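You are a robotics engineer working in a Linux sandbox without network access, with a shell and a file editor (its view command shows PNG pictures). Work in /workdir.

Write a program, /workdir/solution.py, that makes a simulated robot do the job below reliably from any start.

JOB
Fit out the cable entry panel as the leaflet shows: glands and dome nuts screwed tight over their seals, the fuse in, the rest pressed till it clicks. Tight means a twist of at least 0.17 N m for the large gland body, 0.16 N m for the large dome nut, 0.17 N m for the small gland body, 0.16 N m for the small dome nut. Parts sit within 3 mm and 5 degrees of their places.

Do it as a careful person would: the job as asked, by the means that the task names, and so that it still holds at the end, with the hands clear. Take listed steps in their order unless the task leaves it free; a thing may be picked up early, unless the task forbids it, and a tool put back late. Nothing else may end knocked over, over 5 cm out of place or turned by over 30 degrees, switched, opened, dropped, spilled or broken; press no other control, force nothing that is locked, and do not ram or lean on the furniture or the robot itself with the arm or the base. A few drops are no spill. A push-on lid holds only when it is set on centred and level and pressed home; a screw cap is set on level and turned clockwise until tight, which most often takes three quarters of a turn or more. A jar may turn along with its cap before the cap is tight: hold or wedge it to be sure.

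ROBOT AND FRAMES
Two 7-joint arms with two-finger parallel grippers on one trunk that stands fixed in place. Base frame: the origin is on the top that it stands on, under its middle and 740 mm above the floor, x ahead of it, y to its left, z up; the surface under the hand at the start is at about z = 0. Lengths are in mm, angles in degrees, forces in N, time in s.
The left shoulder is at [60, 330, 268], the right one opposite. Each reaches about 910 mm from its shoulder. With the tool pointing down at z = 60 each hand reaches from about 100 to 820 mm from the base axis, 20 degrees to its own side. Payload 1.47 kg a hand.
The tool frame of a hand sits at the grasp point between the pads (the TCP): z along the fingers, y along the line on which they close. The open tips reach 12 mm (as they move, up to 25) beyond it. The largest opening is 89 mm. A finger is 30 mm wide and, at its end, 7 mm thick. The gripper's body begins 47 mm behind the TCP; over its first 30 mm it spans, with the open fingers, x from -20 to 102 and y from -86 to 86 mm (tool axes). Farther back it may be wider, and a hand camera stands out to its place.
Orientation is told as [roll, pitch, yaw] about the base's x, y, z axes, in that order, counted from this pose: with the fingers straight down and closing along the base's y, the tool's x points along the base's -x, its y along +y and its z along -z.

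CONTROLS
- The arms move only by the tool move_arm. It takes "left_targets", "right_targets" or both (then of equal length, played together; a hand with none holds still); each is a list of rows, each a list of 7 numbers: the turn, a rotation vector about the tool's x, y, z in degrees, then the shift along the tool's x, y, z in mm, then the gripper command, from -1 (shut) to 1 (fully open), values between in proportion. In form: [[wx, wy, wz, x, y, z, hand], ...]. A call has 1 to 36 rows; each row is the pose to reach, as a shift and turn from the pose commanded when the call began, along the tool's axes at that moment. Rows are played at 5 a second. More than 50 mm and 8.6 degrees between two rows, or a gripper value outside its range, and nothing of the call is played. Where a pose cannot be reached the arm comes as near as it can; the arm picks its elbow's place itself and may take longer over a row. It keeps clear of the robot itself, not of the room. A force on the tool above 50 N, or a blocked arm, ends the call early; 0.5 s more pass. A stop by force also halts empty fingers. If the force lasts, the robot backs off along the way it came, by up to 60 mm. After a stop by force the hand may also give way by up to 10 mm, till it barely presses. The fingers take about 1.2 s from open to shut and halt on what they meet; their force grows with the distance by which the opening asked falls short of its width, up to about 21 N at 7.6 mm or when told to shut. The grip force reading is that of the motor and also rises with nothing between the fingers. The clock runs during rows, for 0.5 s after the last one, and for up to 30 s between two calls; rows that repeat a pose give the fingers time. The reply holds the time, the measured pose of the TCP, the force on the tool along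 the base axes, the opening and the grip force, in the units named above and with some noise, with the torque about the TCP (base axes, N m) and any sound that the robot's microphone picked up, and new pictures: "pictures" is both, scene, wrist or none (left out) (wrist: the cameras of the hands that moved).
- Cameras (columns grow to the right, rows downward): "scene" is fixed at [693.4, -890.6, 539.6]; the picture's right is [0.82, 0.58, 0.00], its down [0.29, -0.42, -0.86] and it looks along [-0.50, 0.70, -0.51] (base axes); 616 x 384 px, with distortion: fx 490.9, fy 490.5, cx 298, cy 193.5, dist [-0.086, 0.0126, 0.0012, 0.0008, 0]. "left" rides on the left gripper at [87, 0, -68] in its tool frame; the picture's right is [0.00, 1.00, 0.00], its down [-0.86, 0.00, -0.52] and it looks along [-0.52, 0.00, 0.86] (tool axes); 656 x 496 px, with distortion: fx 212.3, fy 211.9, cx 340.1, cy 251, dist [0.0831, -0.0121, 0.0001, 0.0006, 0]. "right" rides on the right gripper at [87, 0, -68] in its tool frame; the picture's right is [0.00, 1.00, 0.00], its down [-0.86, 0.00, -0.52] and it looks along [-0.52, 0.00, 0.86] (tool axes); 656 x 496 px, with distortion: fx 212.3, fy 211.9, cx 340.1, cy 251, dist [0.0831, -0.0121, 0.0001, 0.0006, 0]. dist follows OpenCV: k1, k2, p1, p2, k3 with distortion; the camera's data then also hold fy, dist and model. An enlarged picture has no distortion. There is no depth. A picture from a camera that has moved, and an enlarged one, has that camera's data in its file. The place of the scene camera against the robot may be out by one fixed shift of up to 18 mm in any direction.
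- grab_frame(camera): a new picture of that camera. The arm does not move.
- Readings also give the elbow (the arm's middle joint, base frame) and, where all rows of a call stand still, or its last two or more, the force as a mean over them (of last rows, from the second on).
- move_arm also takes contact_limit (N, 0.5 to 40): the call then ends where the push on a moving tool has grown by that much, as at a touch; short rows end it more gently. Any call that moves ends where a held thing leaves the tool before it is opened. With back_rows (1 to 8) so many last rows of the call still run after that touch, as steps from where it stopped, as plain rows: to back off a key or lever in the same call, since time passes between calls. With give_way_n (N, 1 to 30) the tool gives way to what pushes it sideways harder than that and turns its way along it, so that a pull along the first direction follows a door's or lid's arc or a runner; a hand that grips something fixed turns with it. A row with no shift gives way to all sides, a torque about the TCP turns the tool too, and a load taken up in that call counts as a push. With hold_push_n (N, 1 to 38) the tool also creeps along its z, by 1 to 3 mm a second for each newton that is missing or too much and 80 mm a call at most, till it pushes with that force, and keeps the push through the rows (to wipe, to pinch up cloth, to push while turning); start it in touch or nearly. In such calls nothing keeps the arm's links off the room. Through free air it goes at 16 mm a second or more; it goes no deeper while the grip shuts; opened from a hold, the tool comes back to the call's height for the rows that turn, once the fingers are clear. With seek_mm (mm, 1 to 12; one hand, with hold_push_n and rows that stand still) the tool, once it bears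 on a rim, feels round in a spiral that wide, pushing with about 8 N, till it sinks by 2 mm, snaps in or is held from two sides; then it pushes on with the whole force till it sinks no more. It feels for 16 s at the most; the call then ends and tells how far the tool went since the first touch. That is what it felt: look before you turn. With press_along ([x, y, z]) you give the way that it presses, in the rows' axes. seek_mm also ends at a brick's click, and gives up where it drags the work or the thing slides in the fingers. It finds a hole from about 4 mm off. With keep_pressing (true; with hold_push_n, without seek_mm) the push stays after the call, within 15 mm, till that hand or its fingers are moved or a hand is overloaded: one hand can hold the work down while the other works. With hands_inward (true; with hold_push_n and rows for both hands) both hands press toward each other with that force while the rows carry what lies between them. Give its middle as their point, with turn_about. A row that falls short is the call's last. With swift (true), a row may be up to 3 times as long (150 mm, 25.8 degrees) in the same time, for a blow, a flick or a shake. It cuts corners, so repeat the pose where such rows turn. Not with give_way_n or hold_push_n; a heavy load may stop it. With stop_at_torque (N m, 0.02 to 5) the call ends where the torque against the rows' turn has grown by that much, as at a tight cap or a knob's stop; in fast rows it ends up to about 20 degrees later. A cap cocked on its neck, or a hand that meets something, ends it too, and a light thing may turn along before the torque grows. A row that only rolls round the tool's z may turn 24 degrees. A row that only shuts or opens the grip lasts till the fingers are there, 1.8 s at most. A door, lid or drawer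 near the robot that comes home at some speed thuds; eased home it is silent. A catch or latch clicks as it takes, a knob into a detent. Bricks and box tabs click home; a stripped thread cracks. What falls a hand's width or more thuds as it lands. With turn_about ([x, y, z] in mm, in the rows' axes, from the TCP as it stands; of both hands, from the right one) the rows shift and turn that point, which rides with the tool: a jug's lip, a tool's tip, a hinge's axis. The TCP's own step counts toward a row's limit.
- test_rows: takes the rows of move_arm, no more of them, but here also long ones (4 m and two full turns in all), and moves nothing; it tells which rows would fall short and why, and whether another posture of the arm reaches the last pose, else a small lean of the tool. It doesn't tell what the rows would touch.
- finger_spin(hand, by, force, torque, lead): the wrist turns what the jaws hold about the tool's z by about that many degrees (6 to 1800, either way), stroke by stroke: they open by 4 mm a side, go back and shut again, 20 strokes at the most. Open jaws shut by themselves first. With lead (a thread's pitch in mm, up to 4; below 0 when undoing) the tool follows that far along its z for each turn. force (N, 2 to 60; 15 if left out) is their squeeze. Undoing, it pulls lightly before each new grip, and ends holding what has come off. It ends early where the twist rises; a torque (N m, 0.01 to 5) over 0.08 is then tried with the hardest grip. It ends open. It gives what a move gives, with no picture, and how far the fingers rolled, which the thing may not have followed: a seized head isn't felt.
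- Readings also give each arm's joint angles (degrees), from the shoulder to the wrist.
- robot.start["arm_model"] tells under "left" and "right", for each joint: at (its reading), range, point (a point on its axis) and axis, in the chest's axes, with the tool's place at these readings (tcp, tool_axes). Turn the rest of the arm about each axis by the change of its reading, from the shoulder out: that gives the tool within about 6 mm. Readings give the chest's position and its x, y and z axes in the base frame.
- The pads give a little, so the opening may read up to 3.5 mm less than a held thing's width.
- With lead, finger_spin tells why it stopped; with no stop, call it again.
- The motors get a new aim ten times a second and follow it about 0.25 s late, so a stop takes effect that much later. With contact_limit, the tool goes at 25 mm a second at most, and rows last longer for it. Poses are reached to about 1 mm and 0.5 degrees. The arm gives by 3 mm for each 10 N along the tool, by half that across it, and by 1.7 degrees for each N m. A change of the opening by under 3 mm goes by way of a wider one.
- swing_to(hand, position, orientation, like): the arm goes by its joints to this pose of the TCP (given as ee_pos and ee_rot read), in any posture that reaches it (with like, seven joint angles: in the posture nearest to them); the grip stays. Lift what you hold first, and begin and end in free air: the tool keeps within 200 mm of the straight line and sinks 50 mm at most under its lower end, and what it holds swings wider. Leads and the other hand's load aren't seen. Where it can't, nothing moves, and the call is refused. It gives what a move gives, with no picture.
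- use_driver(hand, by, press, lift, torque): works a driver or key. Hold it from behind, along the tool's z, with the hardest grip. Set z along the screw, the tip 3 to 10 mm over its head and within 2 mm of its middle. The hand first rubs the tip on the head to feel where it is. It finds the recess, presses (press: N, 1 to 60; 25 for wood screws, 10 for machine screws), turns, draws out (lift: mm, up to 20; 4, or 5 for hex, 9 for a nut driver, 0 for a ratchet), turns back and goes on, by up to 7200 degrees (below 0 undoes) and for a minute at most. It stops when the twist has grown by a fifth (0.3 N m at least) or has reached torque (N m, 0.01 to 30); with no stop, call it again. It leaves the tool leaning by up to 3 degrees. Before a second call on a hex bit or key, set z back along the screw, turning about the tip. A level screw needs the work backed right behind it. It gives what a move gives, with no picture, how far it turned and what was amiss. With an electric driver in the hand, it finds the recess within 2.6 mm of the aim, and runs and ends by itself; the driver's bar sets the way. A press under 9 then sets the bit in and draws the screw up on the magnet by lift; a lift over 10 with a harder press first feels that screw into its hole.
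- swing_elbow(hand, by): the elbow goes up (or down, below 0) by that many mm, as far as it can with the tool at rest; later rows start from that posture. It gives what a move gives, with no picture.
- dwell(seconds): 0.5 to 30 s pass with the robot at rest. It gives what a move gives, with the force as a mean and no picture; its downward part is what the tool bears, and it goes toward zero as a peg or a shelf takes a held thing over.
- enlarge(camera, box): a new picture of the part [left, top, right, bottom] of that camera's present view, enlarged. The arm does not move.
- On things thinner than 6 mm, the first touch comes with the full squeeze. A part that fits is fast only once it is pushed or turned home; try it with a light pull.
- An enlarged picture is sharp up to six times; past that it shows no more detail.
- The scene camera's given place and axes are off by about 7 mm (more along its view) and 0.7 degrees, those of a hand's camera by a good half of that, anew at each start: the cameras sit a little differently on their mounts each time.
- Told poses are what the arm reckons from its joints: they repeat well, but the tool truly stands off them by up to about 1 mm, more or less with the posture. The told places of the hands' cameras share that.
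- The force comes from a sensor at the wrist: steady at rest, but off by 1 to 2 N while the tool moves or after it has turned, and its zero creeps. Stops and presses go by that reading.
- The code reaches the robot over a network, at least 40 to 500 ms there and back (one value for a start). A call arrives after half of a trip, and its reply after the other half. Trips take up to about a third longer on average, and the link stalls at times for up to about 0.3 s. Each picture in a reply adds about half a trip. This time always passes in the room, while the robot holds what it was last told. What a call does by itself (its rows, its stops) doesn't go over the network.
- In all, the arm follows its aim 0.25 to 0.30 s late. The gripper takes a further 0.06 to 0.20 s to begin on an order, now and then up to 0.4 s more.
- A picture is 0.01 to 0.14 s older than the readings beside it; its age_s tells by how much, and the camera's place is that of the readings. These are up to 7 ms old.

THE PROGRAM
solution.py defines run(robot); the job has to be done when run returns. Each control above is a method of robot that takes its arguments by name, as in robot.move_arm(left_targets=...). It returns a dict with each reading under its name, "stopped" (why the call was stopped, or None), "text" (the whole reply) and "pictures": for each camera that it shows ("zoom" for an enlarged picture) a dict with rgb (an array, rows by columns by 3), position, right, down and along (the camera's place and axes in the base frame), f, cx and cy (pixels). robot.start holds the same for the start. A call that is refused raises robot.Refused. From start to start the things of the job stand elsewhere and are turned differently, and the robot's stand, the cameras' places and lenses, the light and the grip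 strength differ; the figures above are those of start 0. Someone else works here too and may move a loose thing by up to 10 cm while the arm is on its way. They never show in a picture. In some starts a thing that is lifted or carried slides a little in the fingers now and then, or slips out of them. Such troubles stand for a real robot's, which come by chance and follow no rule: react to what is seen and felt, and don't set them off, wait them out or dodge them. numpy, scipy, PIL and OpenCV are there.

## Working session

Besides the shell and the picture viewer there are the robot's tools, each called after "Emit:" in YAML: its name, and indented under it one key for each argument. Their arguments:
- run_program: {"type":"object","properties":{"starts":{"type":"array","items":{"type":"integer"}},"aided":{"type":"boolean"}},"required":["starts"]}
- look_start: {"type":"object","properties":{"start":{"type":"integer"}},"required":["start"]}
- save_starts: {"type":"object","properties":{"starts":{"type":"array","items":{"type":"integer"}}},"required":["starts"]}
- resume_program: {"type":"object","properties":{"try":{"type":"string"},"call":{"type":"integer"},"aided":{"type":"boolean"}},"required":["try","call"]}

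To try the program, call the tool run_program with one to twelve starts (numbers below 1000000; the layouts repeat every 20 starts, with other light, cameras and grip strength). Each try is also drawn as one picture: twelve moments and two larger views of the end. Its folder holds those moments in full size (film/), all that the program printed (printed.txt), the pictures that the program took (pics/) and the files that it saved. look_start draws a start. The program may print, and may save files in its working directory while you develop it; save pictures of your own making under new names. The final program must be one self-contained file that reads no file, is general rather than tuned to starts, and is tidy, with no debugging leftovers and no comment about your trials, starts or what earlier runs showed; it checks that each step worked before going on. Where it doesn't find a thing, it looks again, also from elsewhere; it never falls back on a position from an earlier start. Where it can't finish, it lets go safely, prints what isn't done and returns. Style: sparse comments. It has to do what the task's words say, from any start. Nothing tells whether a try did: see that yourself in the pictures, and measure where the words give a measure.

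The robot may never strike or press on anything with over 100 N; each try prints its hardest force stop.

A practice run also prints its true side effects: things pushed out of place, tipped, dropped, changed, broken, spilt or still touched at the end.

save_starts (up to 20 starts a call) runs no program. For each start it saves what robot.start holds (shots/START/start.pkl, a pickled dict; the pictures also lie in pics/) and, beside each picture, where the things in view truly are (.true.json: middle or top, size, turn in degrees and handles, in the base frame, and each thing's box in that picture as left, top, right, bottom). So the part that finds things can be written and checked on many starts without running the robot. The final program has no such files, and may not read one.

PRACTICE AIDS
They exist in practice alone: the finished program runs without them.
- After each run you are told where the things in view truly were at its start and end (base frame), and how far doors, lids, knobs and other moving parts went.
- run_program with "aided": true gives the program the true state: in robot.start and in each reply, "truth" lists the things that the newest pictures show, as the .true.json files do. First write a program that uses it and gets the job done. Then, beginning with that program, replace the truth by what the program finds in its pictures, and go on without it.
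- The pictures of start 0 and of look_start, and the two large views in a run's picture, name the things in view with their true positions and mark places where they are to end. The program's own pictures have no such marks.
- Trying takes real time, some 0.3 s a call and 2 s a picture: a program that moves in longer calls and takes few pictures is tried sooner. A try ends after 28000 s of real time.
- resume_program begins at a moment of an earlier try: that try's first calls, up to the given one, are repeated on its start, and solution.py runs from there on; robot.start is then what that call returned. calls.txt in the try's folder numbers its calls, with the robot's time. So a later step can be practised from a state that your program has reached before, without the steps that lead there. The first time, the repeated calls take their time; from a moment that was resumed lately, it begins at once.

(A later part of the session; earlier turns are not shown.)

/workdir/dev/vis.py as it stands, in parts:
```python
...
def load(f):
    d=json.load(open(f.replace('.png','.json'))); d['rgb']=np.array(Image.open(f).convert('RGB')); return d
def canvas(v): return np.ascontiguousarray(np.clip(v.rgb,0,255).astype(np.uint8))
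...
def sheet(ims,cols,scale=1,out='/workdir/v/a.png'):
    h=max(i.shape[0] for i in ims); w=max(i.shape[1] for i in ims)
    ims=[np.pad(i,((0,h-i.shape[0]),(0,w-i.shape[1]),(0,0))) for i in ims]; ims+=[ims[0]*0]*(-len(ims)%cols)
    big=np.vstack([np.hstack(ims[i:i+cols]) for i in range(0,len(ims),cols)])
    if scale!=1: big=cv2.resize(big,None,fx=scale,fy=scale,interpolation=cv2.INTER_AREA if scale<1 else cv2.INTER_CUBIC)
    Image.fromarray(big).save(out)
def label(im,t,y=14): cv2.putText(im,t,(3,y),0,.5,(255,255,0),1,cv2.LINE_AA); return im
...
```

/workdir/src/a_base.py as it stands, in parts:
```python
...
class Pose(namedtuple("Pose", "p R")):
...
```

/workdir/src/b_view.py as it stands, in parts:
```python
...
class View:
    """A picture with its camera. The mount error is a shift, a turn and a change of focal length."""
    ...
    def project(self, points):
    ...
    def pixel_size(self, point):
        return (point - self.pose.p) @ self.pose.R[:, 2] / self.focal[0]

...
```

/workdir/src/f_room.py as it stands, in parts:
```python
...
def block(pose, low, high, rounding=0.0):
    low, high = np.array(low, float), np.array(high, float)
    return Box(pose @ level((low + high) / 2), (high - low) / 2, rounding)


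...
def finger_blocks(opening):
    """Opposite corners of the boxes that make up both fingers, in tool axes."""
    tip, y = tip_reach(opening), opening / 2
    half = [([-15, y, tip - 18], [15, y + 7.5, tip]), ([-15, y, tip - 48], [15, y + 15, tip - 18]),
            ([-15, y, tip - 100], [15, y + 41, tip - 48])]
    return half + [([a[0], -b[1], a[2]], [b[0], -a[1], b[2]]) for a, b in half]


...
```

```bash
cd /workdir; for s in 140 147 150; do echo == $s; grep -E "REACH|DROPPED|SKIP|NO WAY" runs/024_start$s/log.txt | cut -c1-110; done; grep "test:" runs/024_start150/log.txt | cut -d' ' -f2- | sed -E 's/[0-9]+/N/g' | sort | uniq -c | sort -rn | head -4
```

```text
== 140
56 REACH 330 YYY.Y.YYYYY
56 REACH 400 YYYYYYYYYYY
56 REACH 470 .YYYYYYYYY.
56 REACH 540 .YYYYYYYYY.
56 REACH 610 ..YYYYYYY..
97 SKIP large gland body it is no longer where it was seen
143 DROPPED small gland body [336.44,-249.07,45.0] [315.0,-228.0,61.0] 180 122.0
173 DROPPED red gland seal [319.42,-182.61,45.0] [386.0,-41.0,12.0] 90 -39.0
202 DROPPED blue gland seal [211.15,36.15,0.0] [219.0,65.0,11.0] 0 -67.0
234 DROPPED large dome nut [236.69,-184.79,45.0] [275.0,-197.0,56.0] 0 -75.0
274 DROPPED small dome nut [91.15,76.15,0.0] [99.0,46.0,11.0] 180 49.0
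306 DROPPED green indicator [571.15,-423.85,0.0] [566.0,-398.0,11.0] 81 83.0
338 DROPPED mains inlet [471.15,-203.85,0.0] [455.0,-160.0,13.0] 75 109.0
367 DROPPED fuse holder [471.15,-463.85,0.0] [473.0,-470.0,9.0] 80 -43.0
397 DROPPED white grommet [391.15,-423.85,0.0] [401.0,-452.0,9.0] 0 -102.0
425 DROPPED fuse [591.15,-503.85,0.0] [609.0,-477.0,3.0] 90 -4.0
454 DROPPED fuse cap [471.15,-383.85,0.0] [474.0,-447.0,8.0] 90 119.0
== 147
53 REACH 330 YYYYY.Y.YYY
53 REACH 400 YYYYYYYYYYY
53 REACH 470 .YYYYYYYYY.
53 REACH 540 .YYYYYYYYY.
53 REACH 610 ..YYYYYYY..
124 DROPPED large gland body [311.23,443.66,0.0] [394.0,495.0,16.0] 180 -45.0
165 DROPPED small gland body [491.23,503.66,0.0] [463.0,488.0,16.0] 180 -32.0
196 DROPPED red gland seal [245.98,158.4,45.0] [222.0,87.0,57.0] 90 38.0
221 DROPPED blue gland seal [511.23,283.66,0.0] [547.0,250.0,9.0] 90 -152.0
246 DROPPED large dome nut [451.23,163.66,0.0] [494.0,152.0,11.0] 0 -143.0
274 SKIP small dome nut it is no longer where it was seen
302 DROPPED green indicator [331.23,43.66,0.0] [321.0,23.0,18.0] 0 -54.0
331 DROPPED mains inlet [91.23,63.66,0.0] [90.0,8.0,14.0] 0 -63.0
356 DROPPED fuse holder [312.45,175.38,45.0] [302.0,165.0,54.0] 80 -108.0
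377 NO WAY white grommet
393 DROPPED white grommet [310.32,258.11,45.0] [138.0,-37.0,9.0] 0 -139.0
418 DROPPED fuse [391.23,83.66,0.0] [391.0,98.0,3.0] 90 -178.0
446 DROPPED fuse cap [311.23,443.66,0.0] [318.0,358.0,8.0] 90 111.0
== 150
56 REACH 330 YYYYY.Y.YYY
56 REACH 400 YYYYYYYYYYY
56 REACH 470 .YYYYYYYYY.
56 REACH 540 .YYYYYYYYY.
56 REACH 610 ..YYYYYYY..
104 DROPPED large gland body [246.25,87.89,45.0] [243.0,51.0,60.0] 8 138.0
139 DROPPED small gland body [531.42,273.23,0.0] [510.0,197.0,15.0] 104 -150.0
164 DROPPED red gland seal [451.42,113.23,0.0] [494.0,105.0,12.0] 90 -112.0
190 DROPPED blue gland seal [471.42,353.23,0.0] [434.0,362.0,9.0] 90 -105.0
216 DROPPED large dome nut [491.42,293.23,0.0] [518.0,283.0,11.0] 0 -88.0
243 DROPPED small dome nut [591.42,353.23,0.0] [555.0,349.0,15.0] 90 -34.0
337 SKIP green indicator the green indicator was not found standing on the table
612 DROPPED mains inlet [312.69,104.99,45.0] [340.0,157.0,59.0] 180 77.0
690 SKIP fuse holder the fuse holder is out of reach
1043 SKIP white grommet the white grommet was not found standing on the table
1190 SKIP fuse the fuse is out of reach
1479 SKIP fuse cap the fuse cap was not found standing on the table
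    153    test: left hand would fall short: row N, N, N, N, N (row N: joint N at its end (N is at the shoulder); short by N.N mm and N.N degrees; another postu
    135    test: left hand would fall short: row N, N, N, N (row N: joint N at its end (N is at the shoulder); short by N.N mm and N.N degrees; another posture o
    133    test: left hand would fall short: row N, N, N, N, N, N (row N: joint N at its end (N is at the shoulder); short by N.N mm and N.N degrees; another posture 
    128    test: left hand would fall short: row N, N, N, N, N, N (row N: joint N at its end (N is at the shoulder); short by N.N mm and N.N degrees; another p
```

```bash
cd /workdir && cat > dev/t20.py <<'E'
from vis import *
def drops(pattern='024_*'):
    for f in sorted(glob.glob(f'/workdir/runs/{pattern}/drops.pkl')):
        d=pickle.load(open(f,'rb')); d['run']=f.split('/')[-2]
        for k in('first','later','near'):
            for c in d[k]:
                v=View(c['picture'],d['mount'],d['table']); v.hand=Pose(*c['hand']); v.fingers=[block(v.hand,*q) for q in finger_blocks(c['opening'])]; c['view']=v
        for k in('panel','leaflet','rack'): d[k]=Pose(*d[k])
        yield d
if __name__=='__main__':
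    ims=[]
    for d in drops():
        for c in d['near']:
            t=c['truth'][c['name']]; v=c['view']; m=np.array(t['centre'])
            if t['tilt']<5 and m[2]<40: continue
            p=v.project(m); s=30/v.pixel_size(m); A=np.array([[1,0,s-p[0]],[0,1,s-p[1]]])*110/s
            im=cv2.warpAffine(canvas(v),A,(220,220),flags=cv2.INTER_CUBIC)
            ims.append(label(im,f"{c['name'][:14]} {t['tilt']}"))
    sheet(ims,7)
E
cd dev && python3 t20.py
```

```text
(no output)
```

View /workdir/v/a.png

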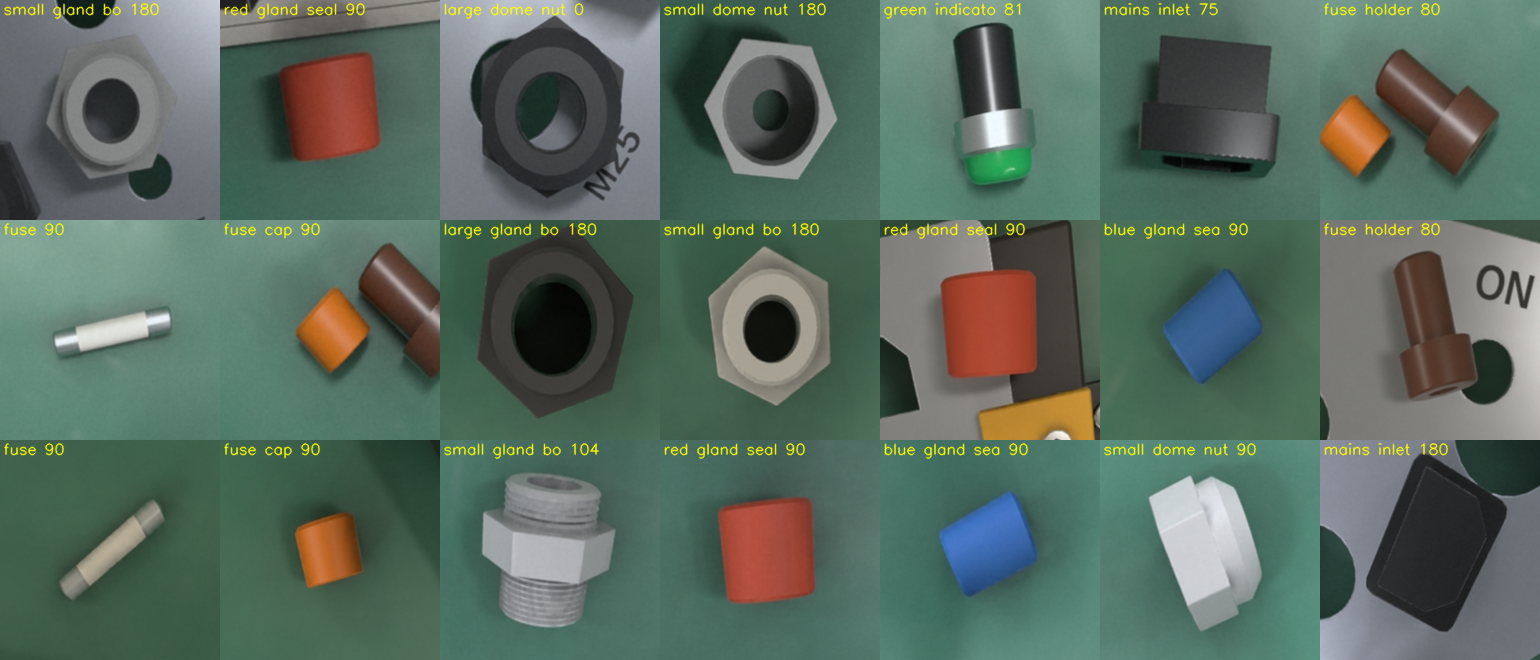

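```bash
cd /workdir; wc -l src/*.py; ls runs | tail -30
```

```text
  115 src/a_base.py
  129 src/b_view.py
  142 src/c_panel.py
  123 src/d_shape.py
   45 src/e_parts.py
   83 src/f_room.py
  147 src/g_arm.py
  101 src/g_table.py
  175 src/h_cell.py
  430 src/i_job.py
   22 src/z_run.py
 1512 total
020_start103
020_start104
020_start105
020_start106
020_start107
020_start108
020_start109
020_start110
020_start111
021_start103
021_start104
021_start107
022_start103
022_start104
022_start107
022_start112
022_start114
022_start116
023_start113
023_start115
023_start117
023_start119
023_start121
023_start125
023_start128
023_start131
023_start132
024_start140
024_start147
024_start150
```

```bash
cd /workdir; cat src/a_base.py src/b_view.py src/d_shape.py src/e_parts.py
```

```text
"""Fits out the cable entry panel: two glands, indicator, inlet, fuse holder, grommet, fuse and cap."""
from collections import namedtuple

import cv2
import numpy as np
from scipy import ndimage
from scipy.optimize import least_squares
from scipy.spatial.transform import Rotation

UP = np.array([0.0, 0.0, 1.0])
DOWN = np.diag([-1.0, 1.0, -1.0])


class Trouble(Exception):
    pass


# ---------------------------------------------------------------- geometry

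def wrap(angle, period=360.0):
    return (angle + period / 2) % period - period / 2


def turn(axes, angles):
    return Rotation.from_euler(axes, angles, degrees=True).as_matrix()


def spin(vector):
    return Rotation.from_rotvec(vector, degrees=True).as_matrix()


def spin_of(matrix):
    return Rotation.from_matrix(matrix).as_rotvec(degrees=True)


def unit(vectors):
    return vectors / (np.linalg.norm(vectors, axis=-1, keepdims=True) + 1e-12)


def bearing(vector):
    return np.degrees(np.arctan2(vector[1], vector[0]))


class Pose(namedtuple("Pose", "p R")):
    def __call__(self, points):
        return np.asarray(points, float) @ self.R.T + self.p

    def __matmul__(self, other):
        return Pose(self(other.p), self.R @ other.R)

    def inverse(self):
        return Pose(-self.R.T @ self.p, self.R.T)

    def shifted(self, step):
        return Pose(self.p + step, self.R)

    def toward(self, other, share):
        return Pose(self.p + share * (other.p - self.p), self.R @ spin(share * spin_of(self.R.T @ other.R)))

    def apart(self, other):
        return np.linalg.norm(np.r_[other.p - self.p, spin_of(self.R.T @ other.R)])

    @property
    def yaw(self):
        return bearing(self.R[:, 1]) - 90

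    @property
    def tilt(self):
        return np.degrees(np.arccos(np.clip(self.R[2, 2], -1, 1)))


def level(point, yaw=0.0):
    return Pose(np.array(point, float), turn("z", yaw))


def hanging(point, yaw):
    return Pose(np.array(point, float), turn("z", yaw) @ DOWN)


def leaning(angle):
    """Leans a hand about its closing line, toward the camera's side."""
    return Pose(np.zeros(3), turn("y", -angle))


def polygon(radius, corners=40):
    angles = np.arange(corners) * 2 * np.pi / corners
    return radius * np.c_[np.cos(angles), np.sin(angles)]


def rectangle(x, y):
    return np.array([[x, y], [-x, y], [-x, -y], [x, -y]], float)


def keyed(x, y, chamfer):
    return np.array([[x, y - chamfer], [x - chamfer, y], [chamfer - x, y], [-x, y - chamfer], [-x, -y], [x, -y]])


def at_height(outline, z):
    return np.c_[outline, np.full(len(outline), float(z))]


def along(starts, ends, spacing):
    """Evenly spaced points on line segments, with each one's direction and segment."""
    counts = np.maximum(1, np.round(np.linalg.norm(ends - starts, axis=1) / spacing)).astype(int)
    index = np.repeat(np.arange(len(starts)), counts)
    share = (np.arange(len(index)) - (np.cumsum(counts) - counts)[index] + 0.5) / counts[index]
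    return starts[index] + share[:, None] * (ends - starts)[index], unit(ends - starts)[index], index


def around(ring, spacing):
    return along(ring, np.roll(ring, -1, axis=0), spacing)[:2]


def grid(*axes):
    return np.stack(np.meshgrid(*axes, indexing="ij"), -1).reshape(-1, len(axes))


# ---------------------------------------------------------------- pictures

class View:
    """A picture with its camera. The mount error is a shift, a turn and a change of focal length."""

    def __init__(self, picture, mount=np.zeros(7), table=None):
        self.rgb = cv2.GaussianBlur(np.asarray(picture["rgb"], np.float32), (0, 0), 0.7)
        axes = np.array([picture[key] for key in ("right", "down", "along")], float).T
        self.told = Pose(np.array(picture["position"], float), axes)
        self.told_focal = np.array([picture["f"], picture.get("fy", picture["f"])], float)
        self.centre = np.array([picture["cx"], picture["cy"]], float)
        self.dist = np.array(picture.get("dist", np.zeros(5)), float)
        self.size = np.array(self.rgb.shape[1::-1])
        self.table = self.table_colour() if table is None else table
        self.hand, self.fingers, self.screens = None, [], []
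        self.remount(mount)

    def remount(self, mount):
        self.pose = self.told @ Pose(mount[:3], spin(mount[3:6]))
        self.focal = self.told_focal * (1 + mount[6] / 100)

    def table_colour(self):
        pixels = self.rgb[::4, ::4].reshape(-1, 3)
        green = (pixels[:, 1] > 1.25 * pixels[:, 0]) & (pixels[:, 1] > pixels[:, 2]) & (pixels[:, 1] > 50)
        return np.median(pixels[green], axis=0) if green.sum() > 50 else np.array([80.0, 125.0, 105.0])

    def project(self, points):
        local = (points - self.pose.p) @ self.pose.R
        depth = np.where(local[..., 2] > 0.4 * np.hypot(local[..., 0], local[..., 1]), local[..., 2], np.nan)
        x, y = local[..., 0] / depth, local[..., 1] / depth
        k1, k2, p1, p2, k3 = self.dist
        r2 = x * x + y * y
        k = 1 + r2 * (k1 + r2 * (k2 + r2 * k3))
        bent = [x * k + 2 * p1 * x * y + p2 * (r2 + 2 * x * x), y * k + p1 * (r2 + 2 * y * y) + 2 * p2 * x * y]
        return np.stack(bent, -1) * self.focal + self.centre

    def cast(self, pixels, z):
        k = np.array([[self.focal[0], 0, self.centre[0]], [0, self.focal[1], self.centre[1]], [0, 0, 1]])
        flat = cv2.undistortPoints(np.asarray(pixels, float).reshape(-1, 1, 2), k, self.dist)[:, 0]
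        rays = np.c_[flat, np.ones(len(flat))] @ self.pose.R.T
        return self.pose.p + rays * ((z - self.pose.p[2]) / np.minimum(rays[:, 2], -1e-3))[:, None]

    def pixel_size(self, point):
        return (point - self.pose.p) @ self.pose.R[:, 2] / self.focal[0]

    def sample(self, image, pixels):
        """Values of a float image at pixels; NaN outside the picture."""
        flat = np.nan_to_num(pixels.reshape(-1, 2), nan=-9.0).astype(np.float32)
        table = np.pad(flat, ((0, 1024 - len(flat) % 1024), (0, 0))).reshape(-1, 1024, 2)
        values = cv2.remap(image, table, None, cv2.INTER_LINEAR, borderValue=(np.nan,) * 4)
        return values.reshape(-1, *image.shape[2:])[:len(flat)].reshape(pixels.shape[:-1] + image.shape[2:])

    def at(self, image, points):
        return self.sample(image, self.project(points))

    @property
    def tones(self):
        """Lightness, redness and blueness against the table top; 0 is neutral in the last two."""
        logs = np.log(self.rgb + 6) - np.log(self.table + 6).astype(np.float32)
        return np.dstack([logs.mean(2), logs[..., 0] - logs[..., 1] - 0.42, logs[..., 2] - logs[..., 1] - 0.16])

    @property
    def matter(self):
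        """From 0 where the green table shows to 1 where something else does."""
        light, red, blue = np.moveaxis(self.tones, 2, 0)
        green = -red / 0.42 * np.exp(np.clip(light, 0, 0.4))
        return np.clip(np.max([(0.75 - green) / 0.5, (blue - 0.05) / 0.2, (-0.9 - light) / 0.4], axis=0), 0, 1)

    def edges(self, points, tangents, reach):
        """Looks across model edges, up to reach mm either way: where they show, their normals and contrast."""
        pixels = self.project(points)
        normals = unit(self.project(points + 0.1 * tangents) - pixels) @ [[0, -1], [1, 0]]
        span = max(2.5, reach / np.median(self.pixel_size(points)))
        steps = np.arange(-np.ceil(span) - 1, np.ceil(span) + 1.1, 0.5)
        profile = self.sample(self.rgb, pixels[:, None] + steps[:, None] * normals[:, None])
        slope = np.nan_to_num(np.linalg.norm(profile[:, 2:] - profile[:, :-2], axis=2))
        peaks = (slope[:, 1:-1] >= slope[:, :-2]) & (slope[:, 1:-1] > slope[:, 2:])
        steps = steps[2:-2]
        best = np.argmax(peaks * np.sqrt(slope[:, 1:-1]) * np.exp(-(steps / span) ** 2), axis=1)
        rows = np.arange(len(points))
        before, peak, after = (slope[rows, best + k] for k in range(3))
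        offset = steps[best] + 0.25 * (after - before) / np.maximum(2 * peak - before - after, 1e-3)
        contrast = peak * peaks[rows, best] / np.sqrt(profile[rows, best + 2].mean(1) + 10)
        seen = np.isfinite(profile).all(axis=(1, 2))
        return pixels + offset[:, None] * normals, normals, np.where(seen, contrast, np.nan)


def align(views, model, guess, spread, reaches, start=None):
    """Fits parameters so that a model's edges fall on those in the views.

    model(x, view) gives the visible edge points and tangents in the model's own frame and a function
    that turns parameters and such points into pixels. Returns the parameters and the share of edges found.
    """
    x, spread = np.array(guess if start is None else start, float), np.array(spread, float)
    free = np.flatnonzero(spread)
    support = 0.0
    for reach in reaches:
        matches = []
        for view in views:
            points, tangents, place = model(x, view)
            if len(points) > 5:
                world = place(x, points)
                found, normals, contrast = view.edges(world, place(x, points + tangents) - world, reach)
                seen = np.isfinite(contrast)
                matches.append((view, place, points[seen], found[seen], normals[seen], contrast[seen],
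                                view.pixel_size(world[seen])))
        if sum(len(match[2]) for match in matches) < 10:
            return x, 0.0

        def gaps(x):
            return np.concatenate([((view.project(place(x, points)) - found) * normals).sum(1) * scale
                                   for view, place, points, found, normals, _, scale in matches])

        trust = np.clip(np.concatenate([match[5] for match in matches]) - 0.2, 0, 1)
        noise = np.maximum(0.25 * reach, 0.5 * np.concatenate([match[6] for match in matches]))
        gap = gaps(x)
        slopes = np.stack([(gaps(x + 0.01 * np.eye(len(x))[k]) - gap) / 0.01 for k in free], 1)
        gap, slopes = np.nan_to_num(gap, nan=99.0), np.nan_to_num(slopes)
        step = np.zeros(len(free))
        for _ in range(6):
            # Neighbouring edge points share their errors, hence the 0.1.
            weights = 0.1 * trust / (1 + ((gap + slopes @ step) / noise / 1.5) ** 2) ** 2 / noise ** 2
            stiffness = slopes.T @ (weights[:, None] * slopes) + np.diag(spread[free] ** -2.0)
            step = np.linalg.solve(stiffness, (guess - x)[free] / spread[free] ** 2 - slopes.T @ (weights * gap))
        x[free] += step
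        support = np.mean(np.clip(2 * trust, 0, 1) / (1 + ((gap + slopes @ step) / noise / 2) ** 4))
    return x, support


# ---------------------------------------------------------------- shapes

class Solid:
    """The convex body between two rings of corners that run anticlockwise."""

    def __init__(self, low, high):
        self.low, self.high = low, high
        self.sides = unit(np.cross(np.roll(low, -1, axis=0) - low, high - low))
        axis = unit(high.mean(0) - low.mean(0))
        self.normals = np.vstack([self.sides, axis, -axis])
        self.offsets = (self.normals * np.vstack([low, high[0], low[0]])).sum(1)

    def hides(self, points, eye, margin):
        room = self.offsets + margin - points @ self.normals.T
        rate = (eye - points) @ self.normals.T
        share = room / np.where(rate == 0, 1e-9, rate)
        return np.where(rate >= 0, share, 1).min(1) > np.maximum(np.where(rate < 0, share, 0).max(1), 0)


def in_sight(points, eye, solids, margin):
    hidden = np.zeros(len(points), bool)
    for solid in solids:
        hidden |= solid.hides(points, eye, margin)
    return ~hidden


def lathe(*profile):
    rings = [at_height(polygon(radius), z) for z, radius in profile]
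    return [Solid(low, high) for low, high in zip(rings, rings[1:]) if high[0, 2] > low[0, 2]]


def prism(low, high, outline):
    return [Solid(at_height(outline, low), at_height(outline, high))]


def hexagon(across_flats):
    return polygon(across_flats / np.sqrt(3), 6)


class Shape:
    """A stack of solids standing on z = 0, with the rims of its openings. Period is its symmetry in degrees."""

    def __init__(self, solids, rims=(), period=0):
        self.solids, self.period = solids, period
        self.corners = np.vstack([np.vstack([solid.low, solid.high]) for solid in solids])
        self.height, self.radius = self.corners[:, 2].max(), np.linalg.norm(self.corners[:, :2], axis=1).max()
        self.spacing = min(1.5, self.radius / 8)
        rings = {ring.tobytes(): ring for solid in solids for ring in (solid.low, solid.high)}
        creases = [around(ring, self.spacing) for ring in rings.values()]
        creases += [along(s.low, s.high, self.spacing)[:2] for s in solids if len(s.low) < 10]
        self.creases = [np.vstack(column) for column in zip(*creases)]
        self.rims = [around(at_height(polygon(rim) if np.isscalar(rim) else rim, z), self.spacing) for z, rim in rims]

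    def outline(self, eye):
        """The edge points that an eye sees, and their tangents."""
        edges = [self.creases]
        for solid in self.solids:
            facing = (solid.sides * (eye - solid.low)).sum(1) > 0
            limb = facing != np.roll(facing, 1)
            if len(solid.low) >= 10 and limb.any():
                edges.append(along(solid.low[limb], solid.high[limb], self.spacing)[:2])
        points, tangents = (np.vstack(column) for column in zip(*edges))
        keep = in_sight(points, eye, self.solids, -0.05)
        keep &= np.linalg.norm(np.cross(tangents, unit(eye - points)), axis=1) > 0.35
        edges = [(points[keep], tangents[keep])] + (self.rims if eye[2] > self.height else [])
        return [np.vstack(column) for column in zip(*edges)]

    def visible(self, pose, view):
        points, tangents = self.outline(pose.inverse()(view.pose.p))
        keep = in_sight(pose(points), view.pose.p, view.screens, 0.4)
        return points[keep], tangents[keep]

    def across(self, angle):
        """Its width between jaws that are turned against it by this angle."""
        return np.ptp(self.corners @ turn("z", angle)[:, 1])

    def placed(self, pose):
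        return [Solid(pose(solid.low), pose(solid.high)) for solid in self.solids]

    def box(self, pose, margin):
        side = self.radius + margin
        return pose(grid([-side, side], [-side, side], [-margin / 2, self.height + margin / 2]))


def search(shape, views, poses, shifts, blur):
    """Among the poses, each moved by each of the shifts, the one whose outline best lies on edges."""
    scores = np.zeros((len(poses), len(shifts)))
    for view in views:
        sigma = blur / view.pixel_size(poses[0].p)
        smooth = cv2.GaussianBlur(view.rgb, (0, 0), sigma)
        gain = 2.5 * np.hypot(sigma, 1) / 8 / np.sqrt(smooth.mean(2, keepdims=True) + 10)
        slopes = [cv2.Sobel(smooth, -1, *order) * gain.astype(np.float32) for order in ((1, 0), (0, 1))]
        for row, pose in zip(scores, poses):
            points, tangents = (array[::2] for array in shape.visible(pose, view))
            if len(points) < 5:
                continue
            normals = unit(view.project(pose(points + 0.1 * tangents)) - view.project(pose(points))) @ [[0, -1], [1, 0]]
            pixels = view.project(pose(points) + shifts[:, None])
            x, y = (view.sample(slope, pixels) for slope in slopes)
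            across = np.linalg.norm(x * normals[:, :1] + y * normals[:, 1:], axis=2)
            lengthwise = np.linalg.norm(y * normals[:, :1] - x * normals[:, 1:], axis=2)
            row += np.nan_to_num(np.tanh(across / 2) - np.tanh(lengthwise / 2)).mean(1)
    pose, shift = np.unravel_index(scores.argmax(), scores.shape)
    return poses[pose].shifted(shifts[shift]), scores.max() / len(views)


def refine(shape, views, guess, spread, reaches=(1.5, 1, 0.6, 0.4), frame=None, start=None):
    """Fits a shape's pose. Spread is the doubt about the guess: three shifts and three turns of the frame."""
    frame = guess if frame is None else frame

    def pose_of(x):
        return frame @ Pose(x[:3], spin(x[3:])) @ frame.inverse() @ guess

    def model(x, view):
        return *shape.visible(pose_of(x), view), lambda x, points: pose_of(x)(points)

    if start is not None:
        step = frame.inverse() @ start @ guess.inverse() @ frame
        start = np.r_[step.p, spin_of(step.R)]
    x, support = align(views, model, np.zeros(6), spread, reaches, start)
    return pose_of(x), support


# ---------------------------------------------------------------- the parts

def gland_body(thread, flats, neck, bore):
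    solids = lathe((0, thread), (8, thread)) + prism(8, 18, hexagon(flats)) + lathe((18, neck), (30, neck))
    return Shape(solids, [(30, bore)], 60)


def dome_nut(flats, bore):
    solids = prism(0, 13, hexagon(flats)) + lathe((13, flats / 2), (16.4, flats / 2), (20.7, flats / 2 - 4.1))
    return Shape(solids, [(20.7, bore + 0.7), (20, bore)], 60)


def seal(radius, bore):
    return Shape(lathe((0, radius), (20.5, radius), (22, radius - 1.5)), [(21, bore)])


def inlet():
    corner = np.array([[18, 12], [16, 14]])
    flange = np.vstack([corner, corner[::-1] * [-1, 1], -corner, corner[::-1] * [1, -1]])
    pins = [(25, rectangle(1.1, 2) + centre) for centre in ([-7, -2], [7, -2], [0, 2])]
    return Shape(prism(0, 17, keyed(13.7, 9.6, 6)) + prism(17, 27, flange), [(27, keyed(12.5, 8.3, 5))] + pins, 360)


# Tips: how far above its foot a part is gripped. Entry, seat: its foot's height at the opening and when home.
Part = namedtuple("Part", "name kind shape tone tips hole entry seat")
BLACK, GREY = (-0.55, 0, 0), (0.45, 0, 0)
PARTS = [
    Part("large gland body", "body", gland_body(15.3, 37, 15.8, 12.7), BLACK, 10.5, "M32", 45, 37),
    Part("small gland body", "body", gland_body(12, 30, 12.2, 9.1), GREY, 10.5, "M25", 45, 37),
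    Part("red gland seal", "seal", seal(12.4, 7.9), (-0.1, 0.75, -0.25), 15.5, "M32", 68, 55),
    Part("blue gland seal", "seal", seal(8.9, 4.4), (0, -0.5, 0.45), 15.5, "M25", 68, 55),
    Part("large dome nut", "nut", dome_nut(37, 8.6), BLACK, 3, "M32", 77, 62),
    Part("small dome nut", "nut", dome_nut(30, 5.0), GREY, 3, "M25", 77, 62),
    Part("green indicator", "snap", Shape(lathe((0, 7.7), (20, 7.7), (20, 11), (28, 11), (28, 9.1), (35, 8.8))),
         (-0.3, -1.15, -0.6), 22.5, "ON", 45, 25),
    Part("mains inlet", "snap", inlet(), BLACK, 19.5, "230 V", 45, 29.5),
    Part("fuse holder", "snap", Shape(lathe((0, 6.3), (20, 6.3), (20, 10), (30.7, 10)), [(30.2, 3.4)]),
         (-0.25, 0.25, -0.14), 23, "FUSE", 45, 25),
    Part("white grommet", "snap", Shape(lathe((0, 10.7), (7, 10.7), (7, 15), (15, 15), (17, 13)), [(17, 6.9), (16, 5.9)]),
         (0.6, 0, 0), 9.5, "DATA", 45, 38),
    Part("fuse", "fuse", Shape(lathe((0, 3.1), (31.5, 3.1))), GREY, 24, "FUSE", 56, 34),
    Part("fuse cap", "cap", Shape(lathe((0, 7.9), (13.3, 7.9))), (0.1, 0.5, -0.6), 3.5, "FUSE", 63, 56),
]
```

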